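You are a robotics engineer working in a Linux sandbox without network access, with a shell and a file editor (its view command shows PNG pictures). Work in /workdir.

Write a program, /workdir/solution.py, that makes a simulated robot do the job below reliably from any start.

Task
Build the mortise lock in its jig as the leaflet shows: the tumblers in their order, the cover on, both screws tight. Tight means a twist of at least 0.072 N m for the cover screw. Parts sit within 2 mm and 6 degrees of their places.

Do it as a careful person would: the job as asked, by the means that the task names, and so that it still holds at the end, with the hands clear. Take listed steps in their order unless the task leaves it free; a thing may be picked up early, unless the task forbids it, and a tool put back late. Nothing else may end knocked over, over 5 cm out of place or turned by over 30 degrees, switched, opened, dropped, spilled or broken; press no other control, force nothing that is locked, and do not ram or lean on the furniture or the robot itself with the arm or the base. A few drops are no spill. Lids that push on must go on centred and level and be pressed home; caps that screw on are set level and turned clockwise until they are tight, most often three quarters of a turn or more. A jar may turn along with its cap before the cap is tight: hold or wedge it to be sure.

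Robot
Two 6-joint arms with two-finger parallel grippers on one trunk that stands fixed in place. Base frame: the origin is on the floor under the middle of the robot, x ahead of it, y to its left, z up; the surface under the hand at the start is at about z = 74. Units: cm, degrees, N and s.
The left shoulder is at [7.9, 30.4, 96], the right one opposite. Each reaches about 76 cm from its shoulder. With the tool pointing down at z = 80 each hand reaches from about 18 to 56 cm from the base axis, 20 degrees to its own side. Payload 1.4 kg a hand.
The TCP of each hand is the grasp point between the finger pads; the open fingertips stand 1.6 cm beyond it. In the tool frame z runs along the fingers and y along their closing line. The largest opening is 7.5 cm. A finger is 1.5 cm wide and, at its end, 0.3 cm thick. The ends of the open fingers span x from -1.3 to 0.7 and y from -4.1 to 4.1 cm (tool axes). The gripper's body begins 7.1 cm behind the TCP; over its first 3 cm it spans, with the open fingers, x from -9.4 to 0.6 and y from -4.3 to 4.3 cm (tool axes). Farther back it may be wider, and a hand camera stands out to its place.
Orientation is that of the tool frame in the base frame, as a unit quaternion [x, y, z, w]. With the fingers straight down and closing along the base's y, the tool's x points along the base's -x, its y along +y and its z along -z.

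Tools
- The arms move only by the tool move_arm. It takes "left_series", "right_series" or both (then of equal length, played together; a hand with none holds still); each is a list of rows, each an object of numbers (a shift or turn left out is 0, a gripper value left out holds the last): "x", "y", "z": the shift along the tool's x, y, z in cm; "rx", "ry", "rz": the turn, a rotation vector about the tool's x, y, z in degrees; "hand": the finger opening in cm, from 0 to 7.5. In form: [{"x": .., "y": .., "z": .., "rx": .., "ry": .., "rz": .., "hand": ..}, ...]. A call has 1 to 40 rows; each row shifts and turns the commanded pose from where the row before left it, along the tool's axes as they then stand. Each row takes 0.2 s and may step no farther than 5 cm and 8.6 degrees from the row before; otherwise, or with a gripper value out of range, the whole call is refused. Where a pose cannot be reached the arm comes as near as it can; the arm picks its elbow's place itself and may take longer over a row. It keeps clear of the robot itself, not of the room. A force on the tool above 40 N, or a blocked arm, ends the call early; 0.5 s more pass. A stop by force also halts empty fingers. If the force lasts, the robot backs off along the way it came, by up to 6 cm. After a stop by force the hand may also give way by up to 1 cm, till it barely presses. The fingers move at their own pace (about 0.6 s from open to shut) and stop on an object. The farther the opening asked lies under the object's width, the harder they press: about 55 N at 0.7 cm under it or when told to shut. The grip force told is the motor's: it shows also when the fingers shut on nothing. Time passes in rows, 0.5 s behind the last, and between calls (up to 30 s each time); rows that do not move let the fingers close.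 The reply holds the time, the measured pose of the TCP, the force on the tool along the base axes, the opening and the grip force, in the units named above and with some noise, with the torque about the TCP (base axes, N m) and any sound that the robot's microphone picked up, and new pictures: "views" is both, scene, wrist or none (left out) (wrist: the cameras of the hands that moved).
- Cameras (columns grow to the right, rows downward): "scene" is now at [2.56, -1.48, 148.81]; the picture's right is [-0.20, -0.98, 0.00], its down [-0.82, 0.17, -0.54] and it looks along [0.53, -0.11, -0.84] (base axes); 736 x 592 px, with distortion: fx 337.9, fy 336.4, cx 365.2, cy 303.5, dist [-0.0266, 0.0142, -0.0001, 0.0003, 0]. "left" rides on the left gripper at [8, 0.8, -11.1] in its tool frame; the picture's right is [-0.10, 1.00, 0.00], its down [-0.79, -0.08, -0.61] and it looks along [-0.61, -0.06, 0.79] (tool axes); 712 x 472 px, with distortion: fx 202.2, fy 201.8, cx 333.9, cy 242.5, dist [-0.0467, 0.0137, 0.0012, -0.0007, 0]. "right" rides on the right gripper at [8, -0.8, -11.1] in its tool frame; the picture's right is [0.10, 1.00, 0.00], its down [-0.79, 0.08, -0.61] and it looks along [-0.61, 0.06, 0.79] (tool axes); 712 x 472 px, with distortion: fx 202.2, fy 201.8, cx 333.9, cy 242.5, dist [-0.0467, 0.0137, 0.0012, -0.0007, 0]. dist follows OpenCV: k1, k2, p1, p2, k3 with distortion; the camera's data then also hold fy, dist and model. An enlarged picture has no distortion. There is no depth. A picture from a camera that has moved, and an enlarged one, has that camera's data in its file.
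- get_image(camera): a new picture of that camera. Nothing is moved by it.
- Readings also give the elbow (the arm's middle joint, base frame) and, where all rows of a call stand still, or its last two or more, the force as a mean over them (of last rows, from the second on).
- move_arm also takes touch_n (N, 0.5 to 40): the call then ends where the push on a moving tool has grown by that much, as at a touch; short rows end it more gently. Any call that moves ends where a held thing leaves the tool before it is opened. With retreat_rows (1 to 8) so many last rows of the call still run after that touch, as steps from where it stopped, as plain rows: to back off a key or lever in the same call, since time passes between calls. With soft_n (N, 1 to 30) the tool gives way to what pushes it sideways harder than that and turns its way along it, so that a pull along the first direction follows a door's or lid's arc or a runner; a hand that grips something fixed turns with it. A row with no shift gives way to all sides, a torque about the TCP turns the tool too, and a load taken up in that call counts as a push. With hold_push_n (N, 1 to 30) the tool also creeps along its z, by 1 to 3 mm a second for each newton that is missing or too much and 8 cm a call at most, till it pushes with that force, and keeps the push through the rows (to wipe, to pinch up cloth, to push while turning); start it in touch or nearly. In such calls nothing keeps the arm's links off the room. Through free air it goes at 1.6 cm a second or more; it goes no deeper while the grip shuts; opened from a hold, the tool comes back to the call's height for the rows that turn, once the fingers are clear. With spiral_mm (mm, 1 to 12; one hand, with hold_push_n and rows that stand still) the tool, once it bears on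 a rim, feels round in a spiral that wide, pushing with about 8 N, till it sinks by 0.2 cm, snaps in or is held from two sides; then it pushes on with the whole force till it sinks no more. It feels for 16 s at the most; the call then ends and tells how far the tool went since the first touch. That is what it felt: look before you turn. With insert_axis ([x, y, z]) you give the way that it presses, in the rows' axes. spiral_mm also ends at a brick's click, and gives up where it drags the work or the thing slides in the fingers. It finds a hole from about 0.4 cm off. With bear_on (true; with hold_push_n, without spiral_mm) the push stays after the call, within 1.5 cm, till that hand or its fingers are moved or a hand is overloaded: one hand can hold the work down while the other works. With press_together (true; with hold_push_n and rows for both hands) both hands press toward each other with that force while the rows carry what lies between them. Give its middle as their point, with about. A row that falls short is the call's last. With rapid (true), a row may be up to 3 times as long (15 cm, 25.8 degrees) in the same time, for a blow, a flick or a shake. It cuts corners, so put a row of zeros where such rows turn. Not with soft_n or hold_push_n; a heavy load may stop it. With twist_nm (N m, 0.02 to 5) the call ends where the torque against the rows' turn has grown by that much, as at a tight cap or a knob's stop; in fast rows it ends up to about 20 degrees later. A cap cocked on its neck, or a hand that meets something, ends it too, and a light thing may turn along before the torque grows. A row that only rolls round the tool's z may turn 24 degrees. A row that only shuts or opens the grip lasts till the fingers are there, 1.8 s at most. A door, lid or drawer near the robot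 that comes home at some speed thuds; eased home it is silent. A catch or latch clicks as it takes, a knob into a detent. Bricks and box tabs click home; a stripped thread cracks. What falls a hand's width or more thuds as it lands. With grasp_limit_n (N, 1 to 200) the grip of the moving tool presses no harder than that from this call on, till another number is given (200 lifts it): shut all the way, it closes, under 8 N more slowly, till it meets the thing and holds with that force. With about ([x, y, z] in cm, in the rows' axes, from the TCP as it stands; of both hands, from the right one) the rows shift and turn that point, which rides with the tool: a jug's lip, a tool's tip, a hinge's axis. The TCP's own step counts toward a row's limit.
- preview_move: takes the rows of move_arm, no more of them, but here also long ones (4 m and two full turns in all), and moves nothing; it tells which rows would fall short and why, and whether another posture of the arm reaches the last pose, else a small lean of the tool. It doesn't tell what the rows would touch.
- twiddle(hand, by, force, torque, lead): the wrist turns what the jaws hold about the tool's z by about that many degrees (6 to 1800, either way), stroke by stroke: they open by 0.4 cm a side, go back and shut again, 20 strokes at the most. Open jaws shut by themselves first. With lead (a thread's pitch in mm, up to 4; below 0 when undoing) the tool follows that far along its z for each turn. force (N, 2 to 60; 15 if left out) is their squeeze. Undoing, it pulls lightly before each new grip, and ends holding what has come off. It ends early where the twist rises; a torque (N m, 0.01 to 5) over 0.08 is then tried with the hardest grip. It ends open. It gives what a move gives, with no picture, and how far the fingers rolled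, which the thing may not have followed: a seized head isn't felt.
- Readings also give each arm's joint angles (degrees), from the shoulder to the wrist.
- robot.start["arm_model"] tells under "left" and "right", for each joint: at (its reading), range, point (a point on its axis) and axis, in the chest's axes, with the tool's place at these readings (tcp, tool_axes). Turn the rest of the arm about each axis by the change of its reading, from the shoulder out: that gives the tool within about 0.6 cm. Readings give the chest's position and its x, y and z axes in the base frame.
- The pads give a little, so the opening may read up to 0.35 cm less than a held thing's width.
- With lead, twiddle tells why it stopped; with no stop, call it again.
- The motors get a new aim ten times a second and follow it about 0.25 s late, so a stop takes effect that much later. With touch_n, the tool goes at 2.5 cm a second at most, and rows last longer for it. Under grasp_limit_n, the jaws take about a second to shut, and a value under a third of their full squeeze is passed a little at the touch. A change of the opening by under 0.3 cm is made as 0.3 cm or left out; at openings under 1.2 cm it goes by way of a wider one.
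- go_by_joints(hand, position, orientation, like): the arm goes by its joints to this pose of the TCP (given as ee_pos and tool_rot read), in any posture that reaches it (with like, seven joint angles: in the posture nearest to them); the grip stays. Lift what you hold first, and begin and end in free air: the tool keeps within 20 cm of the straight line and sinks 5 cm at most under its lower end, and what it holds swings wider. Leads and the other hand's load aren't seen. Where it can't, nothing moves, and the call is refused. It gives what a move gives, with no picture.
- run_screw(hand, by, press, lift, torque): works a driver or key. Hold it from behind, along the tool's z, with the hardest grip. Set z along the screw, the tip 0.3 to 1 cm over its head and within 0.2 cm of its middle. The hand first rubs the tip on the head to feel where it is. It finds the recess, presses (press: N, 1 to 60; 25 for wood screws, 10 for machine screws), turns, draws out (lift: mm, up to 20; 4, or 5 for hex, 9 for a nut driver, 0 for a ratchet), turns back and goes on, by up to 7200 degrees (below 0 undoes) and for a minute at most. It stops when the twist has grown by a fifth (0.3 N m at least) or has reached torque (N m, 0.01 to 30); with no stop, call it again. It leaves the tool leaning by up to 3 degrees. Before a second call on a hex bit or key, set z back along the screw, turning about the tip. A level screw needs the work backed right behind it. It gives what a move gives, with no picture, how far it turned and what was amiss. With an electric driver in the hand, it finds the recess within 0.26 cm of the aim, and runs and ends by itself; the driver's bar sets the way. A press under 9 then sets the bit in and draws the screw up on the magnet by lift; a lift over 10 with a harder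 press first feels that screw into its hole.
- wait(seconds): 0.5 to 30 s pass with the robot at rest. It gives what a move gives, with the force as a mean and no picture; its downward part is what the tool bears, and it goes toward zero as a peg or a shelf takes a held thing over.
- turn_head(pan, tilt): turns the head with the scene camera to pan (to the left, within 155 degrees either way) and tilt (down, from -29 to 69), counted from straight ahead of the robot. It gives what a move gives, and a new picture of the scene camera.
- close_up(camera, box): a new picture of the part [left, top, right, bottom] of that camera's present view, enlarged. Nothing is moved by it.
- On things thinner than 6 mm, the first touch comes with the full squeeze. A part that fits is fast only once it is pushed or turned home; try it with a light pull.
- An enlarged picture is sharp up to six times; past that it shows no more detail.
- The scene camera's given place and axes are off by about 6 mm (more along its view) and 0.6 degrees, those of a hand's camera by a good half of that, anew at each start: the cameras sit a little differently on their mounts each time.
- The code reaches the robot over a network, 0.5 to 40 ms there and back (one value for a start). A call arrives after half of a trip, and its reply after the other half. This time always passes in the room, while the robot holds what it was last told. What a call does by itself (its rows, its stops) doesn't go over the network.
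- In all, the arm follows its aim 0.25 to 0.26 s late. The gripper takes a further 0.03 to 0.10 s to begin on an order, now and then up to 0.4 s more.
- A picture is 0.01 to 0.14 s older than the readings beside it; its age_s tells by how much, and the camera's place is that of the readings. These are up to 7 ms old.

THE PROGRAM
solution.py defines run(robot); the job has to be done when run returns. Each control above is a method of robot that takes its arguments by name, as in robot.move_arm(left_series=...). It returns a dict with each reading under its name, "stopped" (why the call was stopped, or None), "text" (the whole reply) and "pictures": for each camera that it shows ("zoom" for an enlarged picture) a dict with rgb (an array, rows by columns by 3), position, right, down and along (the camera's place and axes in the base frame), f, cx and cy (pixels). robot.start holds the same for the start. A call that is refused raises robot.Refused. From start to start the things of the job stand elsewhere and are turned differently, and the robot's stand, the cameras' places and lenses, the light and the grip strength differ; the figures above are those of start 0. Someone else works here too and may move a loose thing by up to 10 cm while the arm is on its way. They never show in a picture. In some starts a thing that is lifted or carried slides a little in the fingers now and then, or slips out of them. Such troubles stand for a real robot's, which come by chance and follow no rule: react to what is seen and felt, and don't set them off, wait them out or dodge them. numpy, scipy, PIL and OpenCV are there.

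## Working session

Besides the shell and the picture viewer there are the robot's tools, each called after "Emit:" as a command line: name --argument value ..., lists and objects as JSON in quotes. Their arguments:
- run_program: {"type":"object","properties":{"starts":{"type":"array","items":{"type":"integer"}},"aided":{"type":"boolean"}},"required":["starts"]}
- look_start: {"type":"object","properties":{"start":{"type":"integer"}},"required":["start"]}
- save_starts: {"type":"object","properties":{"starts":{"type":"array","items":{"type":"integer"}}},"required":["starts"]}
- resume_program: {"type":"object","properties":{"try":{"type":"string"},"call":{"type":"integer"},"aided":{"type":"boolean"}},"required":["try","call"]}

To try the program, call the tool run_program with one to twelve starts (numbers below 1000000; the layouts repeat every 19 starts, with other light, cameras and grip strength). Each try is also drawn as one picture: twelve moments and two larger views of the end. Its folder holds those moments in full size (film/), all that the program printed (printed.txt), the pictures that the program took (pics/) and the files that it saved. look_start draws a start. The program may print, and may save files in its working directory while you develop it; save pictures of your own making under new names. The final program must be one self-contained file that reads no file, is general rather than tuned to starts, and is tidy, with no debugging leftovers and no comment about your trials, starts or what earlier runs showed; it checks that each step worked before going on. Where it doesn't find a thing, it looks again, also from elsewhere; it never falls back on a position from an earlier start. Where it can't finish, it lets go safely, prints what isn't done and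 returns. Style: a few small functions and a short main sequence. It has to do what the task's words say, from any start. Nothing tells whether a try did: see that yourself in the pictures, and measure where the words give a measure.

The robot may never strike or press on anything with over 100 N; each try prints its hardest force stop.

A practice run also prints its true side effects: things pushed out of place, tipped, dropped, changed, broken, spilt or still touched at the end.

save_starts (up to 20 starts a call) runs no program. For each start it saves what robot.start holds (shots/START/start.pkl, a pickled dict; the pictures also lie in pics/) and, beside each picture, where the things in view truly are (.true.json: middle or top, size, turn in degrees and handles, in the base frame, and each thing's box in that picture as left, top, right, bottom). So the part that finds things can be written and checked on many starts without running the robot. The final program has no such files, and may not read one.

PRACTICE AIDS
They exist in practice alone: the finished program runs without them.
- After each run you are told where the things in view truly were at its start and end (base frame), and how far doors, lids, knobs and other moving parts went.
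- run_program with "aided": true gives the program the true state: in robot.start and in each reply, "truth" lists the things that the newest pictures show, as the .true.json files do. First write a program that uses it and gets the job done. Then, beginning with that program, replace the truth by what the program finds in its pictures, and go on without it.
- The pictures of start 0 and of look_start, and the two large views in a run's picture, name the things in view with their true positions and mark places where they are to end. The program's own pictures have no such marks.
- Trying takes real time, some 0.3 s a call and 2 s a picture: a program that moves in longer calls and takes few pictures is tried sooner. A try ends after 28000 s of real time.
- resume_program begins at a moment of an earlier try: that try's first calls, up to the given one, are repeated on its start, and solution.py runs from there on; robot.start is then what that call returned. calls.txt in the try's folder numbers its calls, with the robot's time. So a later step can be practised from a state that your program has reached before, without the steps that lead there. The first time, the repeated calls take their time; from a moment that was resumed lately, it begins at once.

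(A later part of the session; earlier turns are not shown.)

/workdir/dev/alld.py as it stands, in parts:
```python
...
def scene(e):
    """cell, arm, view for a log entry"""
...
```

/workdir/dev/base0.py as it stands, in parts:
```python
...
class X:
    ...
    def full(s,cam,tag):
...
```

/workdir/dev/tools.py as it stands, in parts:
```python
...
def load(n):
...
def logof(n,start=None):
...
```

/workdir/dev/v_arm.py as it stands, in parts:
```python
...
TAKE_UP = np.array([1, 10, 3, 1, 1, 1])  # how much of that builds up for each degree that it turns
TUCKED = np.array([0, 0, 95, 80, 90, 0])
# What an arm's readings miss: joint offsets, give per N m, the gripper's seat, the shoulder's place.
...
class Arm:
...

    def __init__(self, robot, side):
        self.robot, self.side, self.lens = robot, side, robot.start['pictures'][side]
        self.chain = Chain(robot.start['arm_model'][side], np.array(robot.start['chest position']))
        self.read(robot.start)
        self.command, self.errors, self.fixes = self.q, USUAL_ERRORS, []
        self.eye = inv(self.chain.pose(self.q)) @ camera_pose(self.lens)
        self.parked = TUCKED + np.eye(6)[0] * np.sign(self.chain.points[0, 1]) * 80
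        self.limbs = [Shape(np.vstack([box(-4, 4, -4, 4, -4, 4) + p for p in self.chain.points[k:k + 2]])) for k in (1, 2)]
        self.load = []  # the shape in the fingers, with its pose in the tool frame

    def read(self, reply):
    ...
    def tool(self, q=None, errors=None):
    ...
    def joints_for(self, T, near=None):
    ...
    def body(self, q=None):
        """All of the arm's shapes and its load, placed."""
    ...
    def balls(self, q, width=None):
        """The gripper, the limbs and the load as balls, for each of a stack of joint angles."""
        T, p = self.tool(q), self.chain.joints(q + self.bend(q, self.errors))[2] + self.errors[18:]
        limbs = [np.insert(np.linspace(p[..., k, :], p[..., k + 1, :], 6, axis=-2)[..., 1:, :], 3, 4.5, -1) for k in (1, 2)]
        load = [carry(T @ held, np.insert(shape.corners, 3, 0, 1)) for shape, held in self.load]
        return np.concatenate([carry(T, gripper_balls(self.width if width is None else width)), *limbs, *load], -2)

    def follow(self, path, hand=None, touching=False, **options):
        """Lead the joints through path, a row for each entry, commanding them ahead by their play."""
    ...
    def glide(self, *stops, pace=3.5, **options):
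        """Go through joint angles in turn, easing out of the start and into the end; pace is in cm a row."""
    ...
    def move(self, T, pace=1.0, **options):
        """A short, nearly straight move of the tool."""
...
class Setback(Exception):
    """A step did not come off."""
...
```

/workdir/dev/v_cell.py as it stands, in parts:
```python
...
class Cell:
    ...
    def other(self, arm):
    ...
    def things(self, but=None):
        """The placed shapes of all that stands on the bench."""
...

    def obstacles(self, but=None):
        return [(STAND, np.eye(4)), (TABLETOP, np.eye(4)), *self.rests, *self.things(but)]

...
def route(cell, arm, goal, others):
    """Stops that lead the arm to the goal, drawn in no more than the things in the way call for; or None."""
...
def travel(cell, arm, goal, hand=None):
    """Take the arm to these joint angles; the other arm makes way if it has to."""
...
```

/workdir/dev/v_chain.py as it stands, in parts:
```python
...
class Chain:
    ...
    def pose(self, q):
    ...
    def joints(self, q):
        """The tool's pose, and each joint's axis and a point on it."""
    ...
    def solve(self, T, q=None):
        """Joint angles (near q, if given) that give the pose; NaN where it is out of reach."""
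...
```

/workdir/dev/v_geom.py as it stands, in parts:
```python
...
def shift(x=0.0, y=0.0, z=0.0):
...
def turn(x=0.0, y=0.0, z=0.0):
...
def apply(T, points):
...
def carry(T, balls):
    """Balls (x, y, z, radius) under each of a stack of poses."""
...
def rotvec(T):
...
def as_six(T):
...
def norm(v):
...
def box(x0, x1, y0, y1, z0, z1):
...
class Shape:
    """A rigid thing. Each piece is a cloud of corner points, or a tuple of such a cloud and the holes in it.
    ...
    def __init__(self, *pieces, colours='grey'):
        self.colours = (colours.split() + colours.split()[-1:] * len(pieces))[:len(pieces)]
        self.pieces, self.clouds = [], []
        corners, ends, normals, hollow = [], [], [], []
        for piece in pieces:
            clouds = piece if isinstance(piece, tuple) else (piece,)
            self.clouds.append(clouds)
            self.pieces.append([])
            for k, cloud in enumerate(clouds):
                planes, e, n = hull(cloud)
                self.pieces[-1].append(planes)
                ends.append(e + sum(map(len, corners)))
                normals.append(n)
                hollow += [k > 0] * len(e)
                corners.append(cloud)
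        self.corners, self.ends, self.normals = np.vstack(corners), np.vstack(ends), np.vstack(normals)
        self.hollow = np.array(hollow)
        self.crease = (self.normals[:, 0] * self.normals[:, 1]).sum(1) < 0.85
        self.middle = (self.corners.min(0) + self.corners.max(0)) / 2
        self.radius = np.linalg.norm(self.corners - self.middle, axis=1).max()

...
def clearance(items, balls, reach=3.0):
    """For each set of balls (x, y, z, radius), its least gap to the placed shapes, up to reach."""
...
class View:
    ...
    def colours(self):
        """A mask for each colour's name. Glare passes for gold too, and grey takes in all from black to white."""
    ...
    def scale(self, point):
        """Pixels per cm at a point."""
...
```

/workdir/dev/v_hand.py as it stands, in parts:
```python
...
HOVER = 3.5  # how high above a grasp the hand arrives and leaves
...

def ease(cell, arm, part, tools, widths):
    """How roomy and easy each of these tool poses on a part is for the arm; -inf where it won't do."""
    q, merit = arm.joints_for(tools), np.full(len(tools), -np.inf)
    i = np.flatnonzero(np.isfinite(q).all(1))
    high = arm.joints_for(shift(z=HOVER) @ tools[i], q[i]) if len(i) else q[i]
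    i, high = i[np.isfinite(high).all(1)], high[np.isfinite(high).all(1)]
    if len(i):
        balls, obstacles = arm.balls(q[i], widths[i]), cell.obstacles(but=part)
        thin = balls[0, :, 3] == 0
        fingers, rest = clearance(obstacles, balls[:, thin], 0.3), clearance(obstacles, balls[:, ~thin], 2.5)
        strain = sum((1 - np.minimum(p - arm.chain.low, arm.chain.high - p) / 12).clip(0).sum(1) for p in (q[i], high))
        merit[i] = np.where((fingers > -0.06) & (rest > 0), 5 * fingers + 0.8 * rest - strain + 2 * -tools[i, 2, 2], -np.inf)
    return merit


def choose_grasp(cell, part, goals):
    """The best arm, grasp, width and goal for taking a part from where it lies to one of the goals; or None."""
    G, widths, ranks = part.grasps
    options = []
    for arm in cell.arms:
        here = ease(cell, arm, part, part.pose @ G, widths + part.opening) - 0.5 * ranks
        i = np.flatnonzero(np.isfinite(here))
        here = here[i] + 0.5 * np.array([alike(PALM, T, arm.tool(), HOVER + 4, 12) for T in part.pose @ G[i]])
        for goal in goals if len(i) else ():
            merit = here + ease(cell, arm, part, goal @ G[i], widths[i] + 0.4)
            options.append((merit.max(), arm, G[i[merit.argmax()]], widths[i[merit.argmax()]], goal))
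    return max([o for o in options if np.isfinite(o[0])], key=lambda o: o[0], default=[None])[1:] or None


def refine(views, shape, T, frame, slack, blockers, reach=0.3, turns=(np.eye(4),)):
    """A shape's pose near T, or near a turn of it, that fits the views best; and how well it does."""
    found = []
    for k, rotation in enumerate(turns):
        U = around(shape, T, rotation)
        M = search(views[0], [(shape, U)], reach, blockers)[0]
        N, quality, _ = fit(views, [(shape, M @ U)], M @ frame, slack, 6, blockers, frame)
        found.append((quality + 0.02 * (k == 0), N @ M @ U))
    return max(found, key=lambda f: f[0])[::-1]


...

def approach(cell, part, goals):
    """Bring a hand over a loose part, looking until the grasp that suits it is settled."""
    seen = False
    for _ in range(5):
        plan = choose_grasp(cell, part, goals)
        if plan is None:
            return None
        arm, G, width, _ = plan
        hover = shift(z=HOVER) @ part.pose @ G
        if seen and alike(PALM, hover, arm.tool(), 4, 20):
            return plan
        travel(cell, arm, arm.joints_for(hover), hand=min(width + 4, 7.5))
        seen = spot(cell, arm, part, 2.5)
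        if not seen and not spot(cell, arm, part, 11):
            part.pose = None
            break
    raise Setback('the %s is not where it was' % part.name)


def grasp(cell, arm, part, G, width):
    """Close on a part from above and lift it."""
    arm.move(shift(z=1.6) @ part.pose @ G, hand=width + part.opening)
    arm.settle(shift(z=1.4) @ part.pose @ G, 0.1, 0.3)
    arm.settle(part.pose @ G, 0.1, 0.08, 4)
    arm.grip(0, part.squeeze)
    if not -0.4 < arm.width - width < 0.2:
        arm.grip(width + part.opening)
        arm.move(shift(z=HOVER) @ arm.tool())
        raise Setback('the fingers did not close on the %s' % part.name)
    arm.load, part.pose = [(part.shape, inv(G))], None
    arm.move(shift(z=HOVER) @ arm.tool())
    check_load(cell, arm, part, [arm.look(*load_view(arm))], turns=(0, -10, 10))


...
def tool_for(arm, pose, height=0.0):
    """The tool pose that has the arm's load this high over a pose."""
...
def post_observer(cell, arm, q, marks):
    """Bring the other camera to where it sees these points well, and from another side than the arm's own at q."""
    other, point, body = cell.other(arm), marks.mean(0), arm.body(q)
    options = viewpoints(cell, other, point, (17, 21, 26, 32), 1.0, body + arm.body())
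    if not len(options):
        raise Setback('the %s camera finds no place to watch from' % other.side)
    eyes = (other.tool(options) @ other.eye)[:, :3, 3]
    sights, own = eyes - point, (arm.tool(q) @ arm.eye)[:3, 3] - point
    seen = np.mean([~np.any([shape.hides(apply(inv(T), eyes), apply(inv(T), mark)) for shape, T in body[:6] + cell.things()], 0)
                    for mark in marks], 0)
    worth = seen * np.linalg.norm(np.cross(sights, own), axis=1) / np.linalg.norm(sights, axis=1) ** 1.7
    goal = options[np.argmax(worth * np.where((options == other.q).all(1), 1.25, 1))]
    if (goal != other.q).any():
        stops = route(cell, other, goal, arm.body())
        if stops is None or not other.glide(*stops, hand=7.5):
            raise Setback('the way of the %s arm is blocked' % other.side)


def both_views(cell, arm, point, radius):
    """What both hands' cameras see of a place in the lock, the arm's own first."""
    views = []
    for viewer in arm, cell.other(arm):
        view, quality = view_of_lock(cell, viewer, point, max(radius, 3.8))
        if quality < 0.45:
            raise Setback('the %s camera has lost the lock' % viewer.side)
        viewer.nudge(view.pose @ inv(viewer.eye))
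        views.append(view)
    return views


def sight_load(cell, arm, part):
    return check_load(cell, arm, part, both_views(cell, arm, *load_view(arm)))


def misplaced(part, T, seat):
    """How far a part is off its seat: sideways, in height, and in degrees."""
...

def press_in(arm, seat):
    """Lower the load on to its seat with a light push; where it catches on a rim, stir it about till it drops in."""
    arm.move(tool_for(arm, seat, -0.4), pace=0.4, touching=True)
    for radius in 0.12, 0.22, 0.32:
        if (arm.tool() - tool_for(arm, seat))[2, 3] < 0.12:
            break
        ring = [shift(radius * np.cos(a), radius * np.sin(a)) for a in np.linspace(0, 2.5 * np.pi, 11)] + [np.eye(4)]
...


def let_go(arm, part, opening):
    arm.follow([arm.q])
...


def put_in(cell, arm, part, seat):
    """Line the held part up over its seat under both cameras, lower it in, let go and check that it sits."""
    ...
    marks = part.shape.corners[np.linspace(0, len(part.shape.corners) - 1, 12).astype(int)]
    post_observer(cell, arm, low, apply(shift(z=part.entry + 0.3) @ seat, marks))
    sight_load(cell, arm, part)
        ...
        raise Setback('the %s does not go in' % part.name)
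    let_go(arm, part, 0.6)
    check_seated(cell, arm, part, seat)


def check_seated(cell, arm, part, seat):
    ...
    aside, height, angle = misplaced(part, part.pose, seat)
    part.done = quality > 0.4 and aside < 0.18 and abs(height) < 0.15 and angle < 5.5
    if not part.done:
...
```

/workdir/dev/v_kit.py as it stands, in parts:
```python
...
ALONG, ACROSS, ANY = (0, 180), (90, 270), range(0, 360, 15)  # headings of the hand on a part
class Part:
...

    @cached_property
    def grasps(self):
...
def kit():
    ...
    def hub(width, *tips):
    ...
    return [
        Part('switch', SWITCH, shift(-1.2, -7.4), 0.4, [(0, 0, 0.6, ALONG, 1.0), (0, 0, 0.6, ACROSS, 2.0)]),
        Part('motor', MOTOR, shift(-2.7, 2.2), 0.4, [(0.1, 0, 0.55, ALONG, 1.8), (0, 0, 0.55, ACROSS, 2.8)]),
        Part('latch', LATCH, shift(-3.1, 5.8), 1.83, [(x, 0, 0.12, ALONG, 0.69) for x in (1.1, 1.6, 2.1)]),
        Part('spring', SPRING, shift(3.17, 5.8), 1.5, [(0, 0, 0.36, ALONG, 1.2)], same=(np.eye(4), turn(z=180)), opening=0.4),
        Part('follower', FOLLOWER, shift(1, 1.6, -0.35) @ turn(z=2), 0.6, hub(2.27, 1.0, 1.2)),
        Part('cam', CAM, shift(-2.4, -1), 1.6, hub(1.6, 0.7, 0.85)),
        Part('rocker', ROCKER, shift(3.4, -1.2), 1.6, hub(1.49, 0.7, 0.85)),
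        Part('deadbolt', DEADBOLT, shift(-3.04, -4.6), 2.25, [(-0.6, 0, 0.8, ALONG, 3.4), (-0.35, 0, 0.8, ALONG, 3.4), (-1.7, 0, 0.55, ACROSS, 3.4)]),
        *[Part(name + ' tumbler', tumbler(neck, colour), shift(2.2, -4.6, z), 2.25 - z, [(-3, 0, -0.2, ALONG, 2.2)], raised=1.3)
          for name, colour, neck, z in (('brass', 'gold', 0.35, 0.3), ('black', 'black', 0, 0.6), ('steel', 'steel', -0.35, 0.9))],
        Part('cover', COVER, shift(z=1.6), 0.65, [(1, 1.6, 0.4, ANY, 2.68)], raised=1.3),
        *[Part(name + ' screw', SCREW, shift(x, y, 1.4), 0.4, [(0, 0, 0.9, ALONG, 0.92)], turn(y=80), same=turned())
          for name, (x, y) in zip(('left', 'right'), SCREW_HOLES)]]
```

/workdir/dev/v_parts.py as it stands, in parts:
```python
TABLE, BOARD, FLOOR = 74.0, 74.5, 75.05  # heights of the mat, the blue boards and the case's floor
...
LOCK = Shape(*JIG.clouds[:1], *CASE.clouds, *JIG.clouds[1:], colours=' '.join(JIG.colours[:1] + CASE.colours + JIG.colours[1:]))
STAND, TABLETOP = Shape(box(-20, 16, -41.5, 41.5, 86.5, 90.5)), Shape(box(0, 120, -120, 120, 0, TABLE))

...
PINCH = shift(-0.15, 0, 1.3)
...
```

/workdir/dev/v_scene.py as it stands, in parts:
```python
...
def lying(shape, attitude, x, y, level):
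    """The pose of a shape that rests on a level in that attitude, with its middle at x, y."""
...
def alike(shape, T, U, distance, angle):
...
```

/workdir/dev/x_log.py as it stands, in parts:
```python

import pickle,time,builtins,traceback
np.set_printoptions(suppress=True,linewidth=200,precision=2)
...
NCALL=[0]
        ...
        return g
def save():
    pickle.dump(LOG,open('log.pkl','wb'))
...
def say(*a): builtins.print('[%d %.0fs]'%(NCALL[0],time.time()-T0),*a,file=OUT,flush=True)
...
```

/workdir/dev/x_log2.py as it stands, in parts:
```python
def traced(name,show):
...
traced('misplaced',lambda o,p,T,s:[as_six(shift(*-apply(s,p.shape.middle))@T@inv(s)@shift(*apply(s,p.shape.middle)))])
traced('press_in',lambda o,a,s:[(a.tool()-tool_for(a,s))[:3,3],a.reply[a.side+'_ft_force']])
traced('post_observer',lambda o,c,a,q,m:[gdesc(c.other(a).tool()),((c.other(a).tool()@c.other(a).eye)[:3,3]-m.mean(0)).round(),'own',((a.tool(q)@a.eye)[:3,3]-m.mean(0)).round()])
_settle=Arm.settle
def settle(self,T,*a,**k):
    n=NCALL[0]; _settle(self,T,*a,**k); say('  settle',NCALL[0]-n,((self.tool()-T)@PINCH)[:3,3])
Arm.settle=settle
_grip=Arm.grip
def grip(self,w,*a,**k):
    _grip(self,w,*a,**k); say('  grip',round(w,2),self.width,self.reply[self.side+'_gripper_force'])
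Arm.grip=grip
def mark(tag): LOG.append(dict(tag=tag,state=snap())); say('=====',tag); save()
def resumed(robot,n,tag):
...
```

```bash
cd /workdir/dev
python3 - <<'E'
s=open('v_arm.py').read()
s=s.replace("TUCKED = ","GIVE = np.array([0.4, 1.0, 0.5, 3.5, 4, 4])  # how many degrees each joint yields to 1 N m\nTUCKED = ",1)
old=s[s.index("    def settle("):s.index("    def grip(")]
new='''    def levers(self):
        """How the fingertips move for a degree of each joint."""
        T, axes, points = self.chain.joints(self.q)
        return np.radians(np.cross(axes, (T @ PINCH)[:3, 3] - points))

    def settle(self, T, sideways, upright, sinking=False, tries=6):
        """Move till the fingertips are this near to where the pose has them, or to the arc on which they sink there.

        The big joints stick and jump, so the last bit is left to the wrist.
        """
        for _ in range(tries):
            miss, levers = ((T - self.tool()) @ PINCH)[:3, 3], self.levers()
            aside = miss[:2] - sinking * levers[1, :2] * miss[2] / levers[1, 2]
            if abs(miss[2]) > upright or norm(aside) > 0.4 or norm(rotvec(inv(T) @ self.tool())) > 1.5:
                self.move(T)
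            elif norm(aside) > sideways:
                step = np.r_[0, 0, 0, np.linalg.solve(levers[3:5, :2].T, aside), 0]
                step[np.abs(step) < 0.1] = 0
                self.follow([self.q - 0.6 * np.sign(step), self.q + step / 2, self.q + step])
            else:
                break

    def press(self, *stages, sink=0.0):
        """Sink by the shoulder alone, then aim at each pose in turn while pushing with the force that goes with it."""
        levers = self.levers()
        stops = [self.q - np.eye(6)[1] * sink / levers[1, 2]]
        stops += [self.joints_for(T, self.q) + GIVE * np.degrees(levers @ force) / 100 for T, force in stages]
        if not np.isfinite(stops).all():
            raise Setback('the %s arm cannot reach there' % self.side)
        self.follow(np.vstack([stops[:1] * 2, *[np.linspace(a, b, 5)[1:] for a, b in zip(stops, stops[1:])]]), touching=True)

'''
s=s.replace(old,new); open('v_arm.py','w').write(s)

s=open('v_hand.py').read()
old=s[s.index("def press_in("):s.index("def let_go(")]
new='''def poised(arm, part, seat):
    """The tool pose just clear of the rim from which a part goes in.

    Where nothing chamfered guides the part, it leans and stands back, so that its low edge will dip past the rim.
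    """
    way = seat[:3, :2] @ part.slide
    leaning = shift(*seat[:3, 3] - 0.15 * way) @ turn(*np.cross([0, 0, part.lean], way)) @ shift(*-seat[:3, 3]) @ seat
    lowest = [apply(T, part.shape.corners)[:, 2].min() for T in (seat, leaning)]
    return tool_for(arm, leaning, part.entry + 0.2 + lowest[0] - lowest[1])


def press_in(arm, part, seat, way, sink):
    """Bear down on the rim, slide the part along way till it drops in, and press it on to its seat."""
    rim, down = shift(z=-sink) @ arm.tool(), np.array([0, 0, -1.0])
    side = np.r_[way, 0] / max(norm(way), 0.5)
    arm.press((rim, 2.5 * down), (shift(*0.2 * side + 0.2 * down) @ rim, 3 * down + 1.5 * side),
              (tool_for(arm, seat), 3 * down + 0.5 * side), (tool_for(arm, seat), 6 * down), sink=sink + 0.2)


'''
s=s.replace(old,new)
old=s[s.index("    sight_load(cell, arm, part)\n    for _ in range(4):"):s.index("    let_go(arm, part, 0.6)")]
new='''    sight_load(cell, arm, part)
    if not any(try_entry(cell, arm, part, seat) for _ in range(5)):
        raise Setback('the %s does not go in' % part.name)
'''
s=s.replace(old,new)
s=s.replace("def let_go(",'''def try_entry(cell, arm, part, seat):
    """One go at lining the held part up and pressing it in. Tells whether it is down on its seat."""
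    for _ in range(3):
        arm.settle(poised(arm, part, seat), 0.06, 0.17, sinking=True)
        before = poised(arm, part, seat) @ inv(arm.tool())
        sight_load(cell, arm, part)
        if alike(part.shape, before @ arm.tool() @ arm.load[0][1], poised(arm, part, seat) @ arm.load[0][1], 0.1, 1.2):
            break
    way, sink = seat[:2, :2] @ part.slide, (arm.tool() - poised(arm, part, seat))[2, 3] + 0.2
    for _ in range(2):
        press_in(arm, part, seat, way, sink)
        T = sight_load(cell, arm, part)
        aside, height, _ = misplaced(part, T, seat)
        if aside < 0.17 and height < 0.22:
            return True
        way, sink = (seat - T)[:2, 3] * 100, 0
    arm.move(tool_for(arm, seat, part.entry + 1.2))


def let_go(''')
s=s.replace("abs(height) < 0.15 and angle","abs(height) < 0.2 and angle")
s=s.replace("""    arm.settle(shift(z=1.4) @ part.pose @ G, 0.1, 0.3)
    arm.settle(part.pose @ G, 0.1, 0.08, 4)
""","""    arm.settle(shift(z=1.4) @ part.pose @ G, 0.1, 0.4)
    arm.settle(part.pose @ G, 0.12, 0.1, tries=4)
""")
s=s.replace('''def ease(cell, arm, part, tools, widths):
    """How roomy and easy each of these tool poses on a part is for the arm; -inf where it won't do."""
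    q, merit''','''def ease(cell, arm, part, pose, G, widths):
    """How roomy and easy each of these grasps on a part at a pose is for the arm; -inf where it won't do."""
    tools, ground = pose @ G, apply(pose, part.shape.corners)[:, 2].min() - part.raised
    q, merit''')
s=s.replace("cell.obstacles(but=part)\n        thin","cell.obstacles(part, ground)\n        thin")
s=s.replace("ease(cell, arm, part, part.pose @ G, widths","ease(cell, arm, part, part.pose, G, widths").replace("ease(cell, arm, part, goal @ G[i], widths","ease(cell, arm, part, goal, G[i], widths")
open('v_hand.py','w').write(s)

s=open('v_cell.py').read()
s=s.replace('''    def obstacles(self, but=None):
        return [(STAND, np.eye(4)), (TABLETOP, np.eye(4)),''','''    def obstacles(self, but=None, ground=TABLE):
        return [(STAND, np.eye(4)), (TABLETOP, shift(z=min(ground, BOARD + 0.3))),''')
open('v_cell.py','w').write(s)
s=open('v_parts.py').read()
s=s.replace("Shape(box(0, 120, -120, 120, 0, TABLE))","Shape(box(0, 120, -120, 120, -70, 0))"); open('v_parts.py','w').write(s)

s=open('v_kit.py').read()
old=s[s.index("    def __init__"):s.index("    @cached_property")]
new='''    def __init__(self, name, shape, seat, entry, grips, slide=(0, 0), lean=5, attitude=np.eye(4), raised=0.0, same=(np.eye(4),), opening=1.0):
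        self.name, self.shape, self.seat, self.entry, self.grips = name, shape, seat, entry, grips
        self.slide, self.lean, self.attitude, self.raised, self.same, self.opening = np.array(slide), lean, attitude, raised, same, opening
        self.level, self.squeeze = TABLE + 0.25 + 1.3 * (raised > 0), 200 if shape.radius > 8 else 30
        self.pose, self.done = None, False

'''
s=s.replace(old,new)
s=s.replace("(0, 0, 0.6, ACROSS, 2.0)])","(0, 0, 0.6, ACROSS, 2.0)], (1, 1))").replace("(0, 0, 0.55, ACROSS, 2.8)])","(0, 0, 0.55, ACROSS, 2.8)], (1, 1))")
s=s.replace("for x in (1.1, 1.6, 2.1)])","for x in (1.1, 1.6, 2.1)], (0, 1), 4)")
s=s.replace("[(0, 0, 0.36, ALONG, 1.2)], same","[(0, 0, 0.65, ALONG, 1.2)], (1, 0), 0, same")
s=s.replace("hub(2.27, 1.0, 1.2))","hub(2.27, 1.0, 1.2), (-1, 0))").replace("(-1.7, 0, 0.55, ACROSS, 3.4)])","(-1.7, 0, 0.55, ACROSS, 3.4)])")
s=s.replace("raised=1.3)\n          for","raised=0.8)\n          for").replace("2.68)], raised=1.3","2.68)], raised=0.8").replace("0.92)], turn(y=80)","0.92)], attitude=turn(y=80)")
open('v_kit.py','w').write(s)
s=open('x_log2.py').read()
s=s.replace("traced('press_in',lambda o,a,s:[","traced('press_in',lambda o,a,p,s,w,k:[w,round(k,2),")
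s=s.replace("def settle(self,T,*a,**k):\n    n=NCALL[0]; _settle(self,T,*a,**k); say('  settle',NCALL[0]-n,((self.tool()-T)@PINCH)[:3,3])","""def settle(self,T,*a,**k):
    seq=[]; f=self.follow
    def g(path,*b,**kk):
        r=f(path,*b,**kk); seq.append(('w' if len(path)==3 and path[0][1]==path[2][1] else '')+','.join('%.0f'%x for x in ((self.tool()-T)@PINCH)[:3,3]*100)); return r
    self.follow=g
    try: _settle(self,T,*a,**k)
    finally: del self.follow
    say('  settle',' '.join(seq))""")
open('x_log2.py','w').write(s)
E
./show.py 21 3 r151 161 r184 r329 r328 r398
```

```text
(no output)
```

View /tmp/a.png

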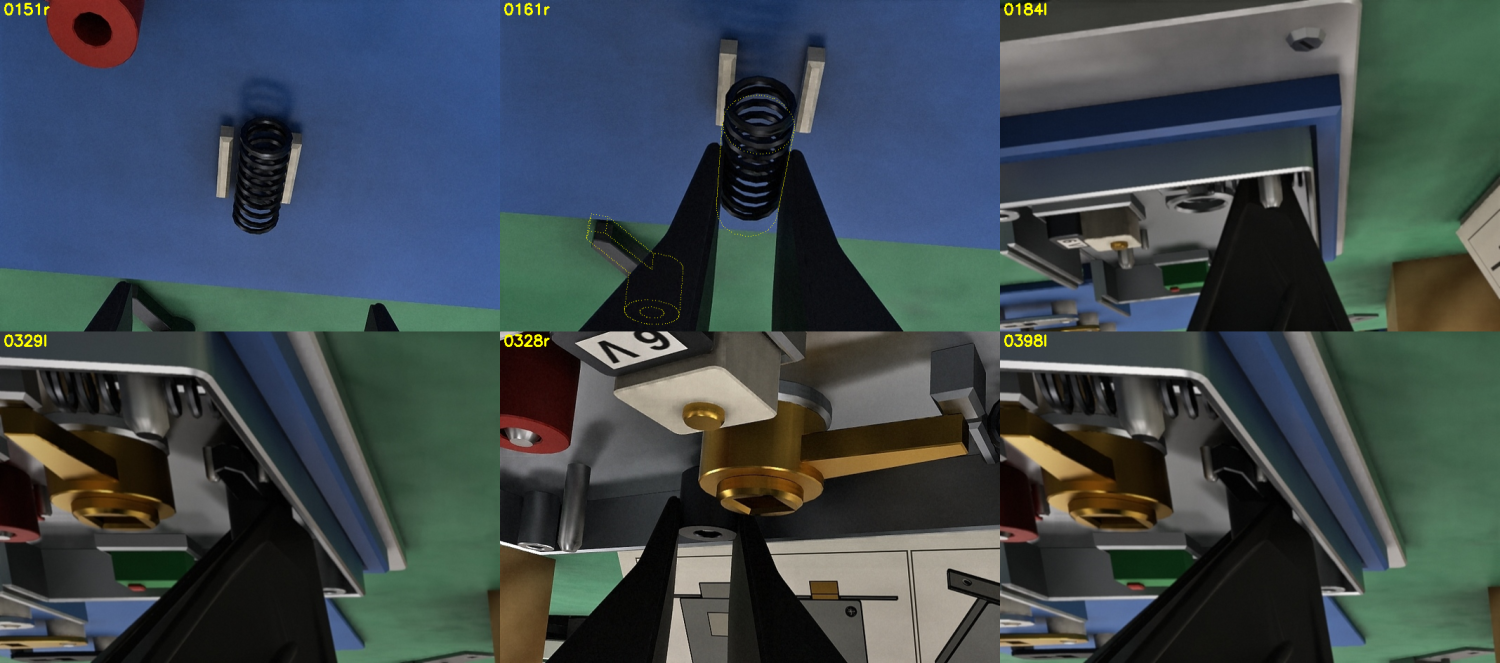

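```bash
cd /workdir/dev; python3 - <<'E'
s=open('v_hand.py').read()
old=s[s.index("def ease("):s.index("def refine(")]
new='''def ease(cell, arm, part, poses, G, widths):
    """How roomy and easy each grasp on a part is for the arm, at a pose or a column of poses; -inf where it won't do."""
    ground = carry(poses, part.shape.points)[..., 2].min() - part.raised
    tools, widths = (poses @ G).reshape(-1, 4, 4), np.resize(widths, poses.size // 16 * len(G))
    q, merit = arm.joints_for(tools), np.full(len(tools), -np.inf)
    i = np.flatnonzero(np.isfinite(q).all(1))
    if len(i):
        high = arm.joints_for(shift(z=HOVER) @ tools[i], q[i])
        balls, obstacles = arm.balls(q[i], widths[i]), cell.obstacles(part, ground)
        thin = balls[0, :, 3] == 0
        fingers, rest = clearance(obstacles, balls[:, thin], 0.35), clearance(obstacles, balls[:, ~thin], 2.5)
        strain = sum((1 - np.minimum(p - arm.chain.low, arm.chain.high - p) / 12).clip(0).sum(1) for p in (q[i], high))
        merit[i] = np.where((fingers > -0.06) & (rest > 0) & np.isfinite(strain), 5 * fingers + 0.8 * rest - strain - 2 * tools[i, 2, 2], -np.inf)
    return merit.reshape((poses @ G).shape[:-2])


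def ease_of_taking(cell, arm, part):
    """ease for each grasp of a part where it lies; the grasp that the hand already hovers over gets a bonus."""
    G, widths, ranks = part.grasps
    away = as_six(inv(shift(z=-HOVER) @ arm.tool()) @ part.pose @ G) / np.repeat([4, 14], 3)
    return ease(cell, arm, part, part.pose, G, widths + part.opening) - 0.5 * ranks + 0.6 * (np.abs(away).max(1) < 1)


def choose_grasp(cell, part, goals):
    """The best arm, grasp, width and goal for taking a part from where it lies to one of the goals; or None."""
    G, widths, _ = part.grasps
    best, plan = -np.inf, None
    for arm in cell.arms:
        here = ease_of_taking(cell, arm, part)
        i = np.argsort(-here)[:min(np.isfinite(here).sum(), 4000 // len(goals))]
        merit = here[i] + ease(cell, arm, part, goals[:, None], G[i], widths[i] + 0.4) if len(i) else here[:1]
        if merit.max() > best:
            goal, k = np.unravel_index(merit.argmax(), merit.shape)
            best, plan = merit.max(), (arm, G[i[k]], widths[i[k]], goals[goal])
    return plan


def free_places(cell, part, count=240):
    """Poses in which a part would lie on bare, even ground."""
    low, high = part.shape.corners.min(0), part.shape.corners.max(0)
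    footprint = np.array([(*p, 0) for p in product(*np.linspace(low, high, (7)).T[:2], (low[2], high[2]))])
    places = []
    for name, level in ('mat', TABLE), ('blue', BOARD):
        bare = cv2.distanceTransform(cv2.medianBlur(cell.top.colours[name].astype(np.uint8), 3), cv2.DIST_L2, 3)
        poses = np.array([shift(x, y) @ T for T in [lying(part.shape, turn(z=yaw) @ part.attitude, 0, 0, level) for yaw in range(0, 360, 20)]
                          for x, y in product(range(24, 60, 3), range(-60, 50, 3))])
        spots = carry(poses, footprint)
        pixels = cell.top.pixels(spots[..., :3]).clip(0, cell.top.size - 1).astype(int)
        even = bare[pixels[..., 1], pixels[..., 0]].min(1) > 1.8 * cell.top.scale(cell.lock[:3, 3])
        places += list(poses[even][clearance(cell.things(but=part), spots[even], 3.0) > 2.5])
    return np.array(places)[np.random.default_rng(0).permutation(len(places))[:count]]


def choose_relay(cell, part, seats):
    """Like choose_grasp, with a goal on the bench from which the part can be taken to a seat."""
    G, widths, ranks = part.grasps
    places = free_places(cell, part)
    onward = np.full(len(places), -np.inf)
    for arm in cell.arms:
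        there = ease(cell, arm, part, seats[:, None], G, widths + 0.4).max(0) - 0.5 * ranks
        i = np.argsort(-there)[:12:2]
        onward = np.maximum(onward, (there[i] + ease(cell, arm, part, places[:, None], G[i], widths[i] + part.opening)).max(1))
    order = np.argsort(-onward)[:np.isfinite(onward).sum()]
    return next(filter(None, (choose_grasp(cell, part, places[order[k:k + 15]]) for k in range(0, len(order), 15))), None)


'''
s=s.replace(old,new)
old=s[s.index("def approach("):s.index("        arm, G, width, _ = plan")]
new='''def approach(cell, part, planner):
    """Bring a hand over a loose part, looking until the planner's grasp on it is settled. Returns the plan."""
    seen = False
    for _ in range(5):
        plan = planner()
        if plan is None:
            raise Setback('the %s cannot be reached' % part.name)
'''
s=s.replace(old,new)
s=s.replace("""    post_observer(cell, arm, low, apply(shift(z=part.entry + 0.3) @ seat, marks))""","""    post_observer(cell, arm, low, np.vstack([apply(shift(z=h) @ seat, marks) for h in (0.1, part.entry + 0.3)]))""")
s=s.replace("def put_in(",'''def put_down(cell, arm, part, place):
    travel(cell, arm, arm.joints_for(tool_for(arm, place, HOVER)))
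    arm.move(tool_for(arm, place, 0.5))
    arm.press((tool_for(arm, place), np.array([0, 0, -1.0])), sink=0.7)
    let_go(arm, part, 1.5)


def put_in(''')
open('v_hand.py','w').write(s)
s=open('v_geom.py').read()
s=s.replace("        self.middle = (self.corners","        self.points = np.insert(self.corners, 3, 0, 1)  # the corners as balls without size\n        self.middle = (self.corners"); open('v_geom.py','w').write(s)
s=open('v_arm.py').read()
s=s.replace("carry(T @ held, np.insert(shape.corners, 3, 0, 1))","carry(T @ held, shape.points)"); open('v_arm.py','w').write(s)
s=open('v_kit.py').read()
s=s.replace("(0, 0, 0.65, ALONG, 1.2)","(0, 0, 0.42, ALONG, 1.2)"); open('v_kit.py','w').write(s)
E
cat > v_job.py <<'E'


# ---------------------------------------------------------------- the job

def fetch_and_fit(cell, part):
    """Take a part to its seat, or, where no one grasp serves for that, to a better place on the bench."""
    seats = cell.lock @ part.seat @ np.array(part.same)
    arm, G, width, goal = approach(cell, part, lambda: choose_grasp(cell, part, seats) or choose_relay(cell, part, seats))
    grasp(cell, arm, part, G, width)
    (put_in if (goal == seats).all((1, 2)).any() else put_down)(cell, arm, part, goal)
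E
cat > x23.py <<'E'


def run(robot):
    cell=resumed(robot,21,'switch')
    try:
        for part in cell.parts[:12]:
            mark(part.name)
            while not part.done: fetch_and_fit(cell,part)
    except Exception: say(traceback.format_exc())
    mark('end')
E
sed -i 's/v_hand "/v_hand v_job "/' m; ./m x_log x_log2 x23
cat > /tmp/s1.py <<'E'
import sys; sys.path.insert(0,'/workdir/dev')
from alld import *
L=logof(21); c,_,_=scene(L['switch']); c.top=scene(L['0011top'])[2]
def gdesc(T):
    h=np.degrees(np.arctan2(-T[0,1],T[1,1])); return 'h%.0f t%.0f'%(h,np.degrees(np.arcsin(T[0,2]*np.cos(np.radians(h))+T[1,2]*np.sin(np.radians(h)))))
for p in c.parts:
    t=time.time(); goals=c.lock@p.seat@np.array(p.same); o=choose_grasp(c,p,goals); r=''
    if not o: o=choose_relay(c,p,goals); r='relay %s'%(o and o[3][:3,3].round())
    print(p.name,r,'%.1fs'%(time.time()-t),o and (o[0].side,o[2],gdesc(p.pose@o[1]),gdesc(o[3]@o[1]))); p.pose=goals[0]
E
python3 /tmp/s1.py
cat > lg <<'E'
#!/bin/bash
# lg run[_startN] [grep -v pattern]
cat /workdir/runs/$1*/log.txt | grep -v "${2:- lock 0\|refine}" | sed 's/^\[\([0-9]*\) [0-9]*s\]/\1/; s/\[ /[/g; s/ 0\./ ./g; s/-0\./-./g; s/\[0\./[./g' | tr -s ' ' | cut -c1-220
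E
chmod +x lg
```

```text
switch  0.1s ('right', np.float64(2.0), 'h-25 t24', 'h-90 t24')
motor  0.1s ('left', np.float64(1.8), 'h-91 t30', 'h0 t30')
latch  0.1s ('left', np.float64(0.69), 'h-22 t18', 'h0 t18')
spring  0.1s ('right', np.float64(1.2), 'h1 t23', 'h0 t24')
follower  0.5s ('right', np.float64(2.27), 'h92 t5', 'h-58 t6')
cam  0.8s ('right', np.float64(1.6), 'h77 t6', 'h90 t6')
rocker  0.6s ('right', np.float64(1.49), 'h92 t42', 'h-30 t42')
deadbolt  0.1s ('right', np.float64(3.4), 'h-40 t19', 'h-90 t18')
brass tumbler  0.1s ('right', np.float64(2.2), 'h-2 t-0', 'h0 t-0')
black tumbler  0.1s ('right', np.float64(2.2), 'h-1 t-5', 'h0 t-6')
steel tumbler  0.1s ('right', np.float64(2.2), 'h-3 t-1', 'h0 t-0')
cover  0.4s ('right', np.float64(2.68), 'h74 t5', 'h-90 t0')
left screw  0.1s ('right', np.float64(0.92), 'h11 t-26', 'h36 t54')
right screw relay None 2.0s None
```

Emit:
resume_program --try "021_start19" --call 46

```text
start 19: the program ran to its end; ended at 146 s after 12 calls; force stops 0; side effects: mortise switch is still touched; picture: runs/023_start19/film.png
truly, at the start (base frame, cm): latch bolt middle [51.6, 31.4, 74.8], turned -113.0 degrees; bolt spring middle [43.0, 10.1, 75.1], turned -90.0 degrees; spindle follower middle [32.8, 8.9, 75.6], turned 60.0 degrees; return rocker middle [50.9, 7.3, 74.7], turned 31.0 degrees; throw cam middle [38.7, 6.2, 75.2], turned -104.0 degrees; clutch motor middle [33.7, -2.1, 74.7], turned 178.0 degrees; deadbolt middle [51.2, -63.9, 74.8], turned -40.0 degrees; brass tumbler middle [33.0, -39.8, 75.4], turned -92.0 degrees; black tumbler middle [32.8, -45.3, 75.4], turned -92.0 degrees; steel tumbler middle [33.2, -34.3, 75.4], turned -92.0 degrees; bolt switch middle [29.7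, -57.1, 74.7], turned -27.0 degrees; mortise cover middle [29.0, -20.2, 76.1], turned 73.0 degrees; cover screw middle [26.8, -37.0, 74.6], turned -178.0 degrees; cover screw middle [45.1, -39.6, 74.8], turned -82.0 degrees; cover plate rest middle [31.9, -13.0, 74.7], turned -92.0 degrees; bolt parts board middle [37.2, -41.4, 74.8], turned -92.0 degrees
truly, at the end (base frame, cm): latch bolt middle [51.6, 31.4, 74.8], turned -113.0 degrees; bolt spring middle [43.0, 10.1, 75.1], turned -90.0 degrees; spindle follower middle [32.8, 8.9, 75.6], turned 60.0 degrees; return rocker middle [50.9, 7.3, 74.7], turned 31.0 degrees; throw cam middle [38.7, 6.2, 75.2], turned -104.0 degrees; clutch motor middle [33.7, -2.1, 74.7], turned 178.0 degrees; deadbolt middle [51.2, -63.9, 74.8], turned -40.0 degrees; brass tumbler middle [33.0, -39.8, 75.4], turned -92.0 degrees; black tumbler middle [32.8, -45.3, 75.4], turned -92.0 degrees; steel tumbler middle [33.2, -34.3, 75.4], turned -92.0 degrees; bolt switch middle [43.9, -22.3, 78.2], turned -89.0 degrees; mortise cover middle [29.0, -20.2, 76.1], turned 73.0 degrees; cover screw middle [26.8, -37.0, 74.6], turned -178.0 degrees; cover screw middle [45.1, -39.6, 74.8], turned -82.0 degrees; mortise case middle [45.4, -15.0, 76.0], turned -90.0 degrees; cover plate rest middle [31.9, -13.0, 74.7], turned -92.0 degrees
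```

```bash
cd /workdir/dev; ./lg 023
```

```text
46 ===== switch
46 choose_grasp switch right w 2.0 pick h-25 t24 place h-90 t24
48 spot switch True [30.12 -57.46 75.29] yaw 63 tilt 2
48 choose_grasp switch right w 2.0 pick h-27 t24 place h-90 t24
50 settle -3,-8,-12
54 settle -3,14,-15 -3,-12,24 -3,2,-16 6,-24,15
55 grip 0 1.9 25.8
58 Traceback (most recent call last):
 File "solution.py", line 1447, in run
 while not part.done: fetch_and_fit(cell,part)
 ~~~~~~~~~~~~~^^^^^^^^^^^
 File "solution.py", line 1340, in fetch_and_fit
 (put_in if (goal == seats).all((1, 2)).any() else put_down)(cell, arm, part, goal)
 ~~~~~~~~~~~~~~~~~~~~~~~~~~~~~~~~~~~~~~~~~~~~~~~~~~~~~~~~~~~^^^^^^^^^^^^^^^^^^^^^^^
 File "solution.py", line 1316, in put_in
 post_observer(cell, arm, low, np.vstack([apply(shift(z=h) @ seat, marks) for h in (0.1, part.entry + .3)]))
 ~~~~~~~~~~~~~^^^^^^^^^^^^^^^^^^^^^^^^^^^^^^^^^^^^^^^^^^^^^^^^^^^^^^^^^^^^^^^^^^^^^^^^^^^^^^^^^^^^^^^^^^^^^^^
 File "solution.py", line 1397, in g
 t=time.time(); out=f(*a,**k)
 ~^^^^^^^^
 File "solution.py", line 1234, in post_observer
 raise Setback('the way of the %s arm is blocked' % other.side)
<run_path>.Setback: the way of the left arm is blocked

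58 ===== end
```

```bash
cd /workdir/dev; python3 - <<'E'
s=open('v_hand.py').read()
old=s[s.index("    goal = options[np.argmax(worth"):s.index("def both_views(")]
new='''    for goal in options[np.argsort(-worth * np.where((options == other.q).all(1), 1.25, 1))]:
        if (goal == other.q).all():
            return
        stops = route(cell, other, goal, arm.body())
        if stops is not None and other.glide(*stops, hand=7.5):
            return
    raise Setback('the %s camera finds no place to watch from' % other.side)


'''
s=s.replace(old,new)
s=s.replace("""    if not len(options):
        raise Setback('the %s camera finds no place to watch from' % other.side)
""","")
s=s.replace("arm.settle(part.pose @ G, 0.12, 0.1, tries=4)","arm.settle(shift(z=0.05) @ part.pose @ G, 0.15, 0.14, tries=4)")
open('v_hand.py','w').write(s)
s=open('x_log.py').read()
s=s.replace("def save():","def trace(): return ' < '.join('%s:%d'%(f.name,f.lineno) for f in traceback.extract_tb(sys.exc_info()[2])[::-1] if f.name!='g')+' '+repr(sys.exc_info()[1])\ndef save():").replace("import pickle,","import sys,pickle,")
open('x_log.py','w').write(s)
E
sed -i 's/traceback.format_exc()/trace()/' x23.py; ./m x_log x_log2 x23
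```

```text
(no output)
```

Emit:
resume_program --try "021_start19" --call 46

```text
start 19: the program ran to its end; ended at 651 s after 400 calls; force stops 0; side effects: mortise bolt is still touched; picture: runs/024_start19/film.png
truly, at the start (base frame, cm): latch bolt middle [51.6, 31.4, 74.8], turned -113.0 degrees; bolt spring middle [43.0, 10.1, 75.1], turned -90.0 degrees; spindle follower middle [32.8, 8.9, 75.6], turned 60.0 degrees; return rocker middle [50.9, 7.3, 74.7], turned 31.0 degrees; throw cam middle [38.7, 6.2, 75.2], turned -104.0 degrees; clutch motor middle [33.7, -2.1, 74.7], turned 178.0 degrees; deadbolt middle [51.2, -63.9, 74.8], turned -40.0 degrees; brass tumbler middle [33.0, -39.8, 75.4], turned -92.0 degrees; black tumbler middle [32.8, -45.3, 75.4], turned -92.0 degrees; steel tumbler middle [33.2, -34.3, 75.4], turned -92.0 degrees; bolt switch middle [29.7, -57.1, 74.7], turned -27.0 degrees; mortise cover middle [29.0, -20.2, 76.1], turned 73.0 degrees; cover screw middle [26.8, -37.0, 74.6], turned -178.0 degrees; cover screw middle [45.1, -39.6, 74.8], turned -82.0 degrees; cover plate rest middle [31.9, -13.0, 74.7], turned -92.0 degrees; bolt parts board middle [37.2, -41.4, 74.8], turned -92.0 degrees
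truly, at the end (base frame, cm): latch bolt middle [43.1, -9.2, 75.8], turned -90.0 degrees; bolt spring middle [48.7, -9.1, 75.7], turned -90.0 degrees; spindle follower middle [46.5, -12.2, 75.9], turned -90.0 degrees; return rocker middle [48.9, -15.1, 75.8], turned -89.0 degrees; throw cam middle [43.1, -16.5, 75.8], turned -90.0 degrees; clutch motor middle [42.8, -12.8, 75.7], turned -90.0 degrees; deadbolt middle [45.6, -18.9, 87.0], turned -90.0 degrees; brass tumbler middle [33.0, -39.8, 75.4], turned -92.0 degrees; black tumbler middle [32.8, -45.3, 75.4], turned -92.0 degrees; steel tumbler middle [33.2, -34.3, 75.4], turned -92.0 degrees; bolt switch middle [44.3, -22.4, 75.7], turned -91.0 degrees; mortise cover middle [29.0, -20.2, 76.1], turned 73.0 degrees; cover screw middle [26.8, -37.0, 74.6], turned -178.0 degrees; cover screw middle [45.1, -39.6, 74.8], turned -82.0 degrees; mortise case middle [45.4, -15.0, 76.0], turned -90.0 degrees; mortise lock leaflet middle [68.3, -6.7, 87.3], turned -94.0 degrees
truly, parts that move: way bar (green end pushed in: it drives in; red: o slides from -5 (shut) to 5 (open) mm: 5 at the start, 5 to 5 on the way, 5 at the end; electric cross screwdriver shaft turns from 0 (shut) to 360 (open) degrees: 0 at the start, 0 to 0 on the way, 0 at the end
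```

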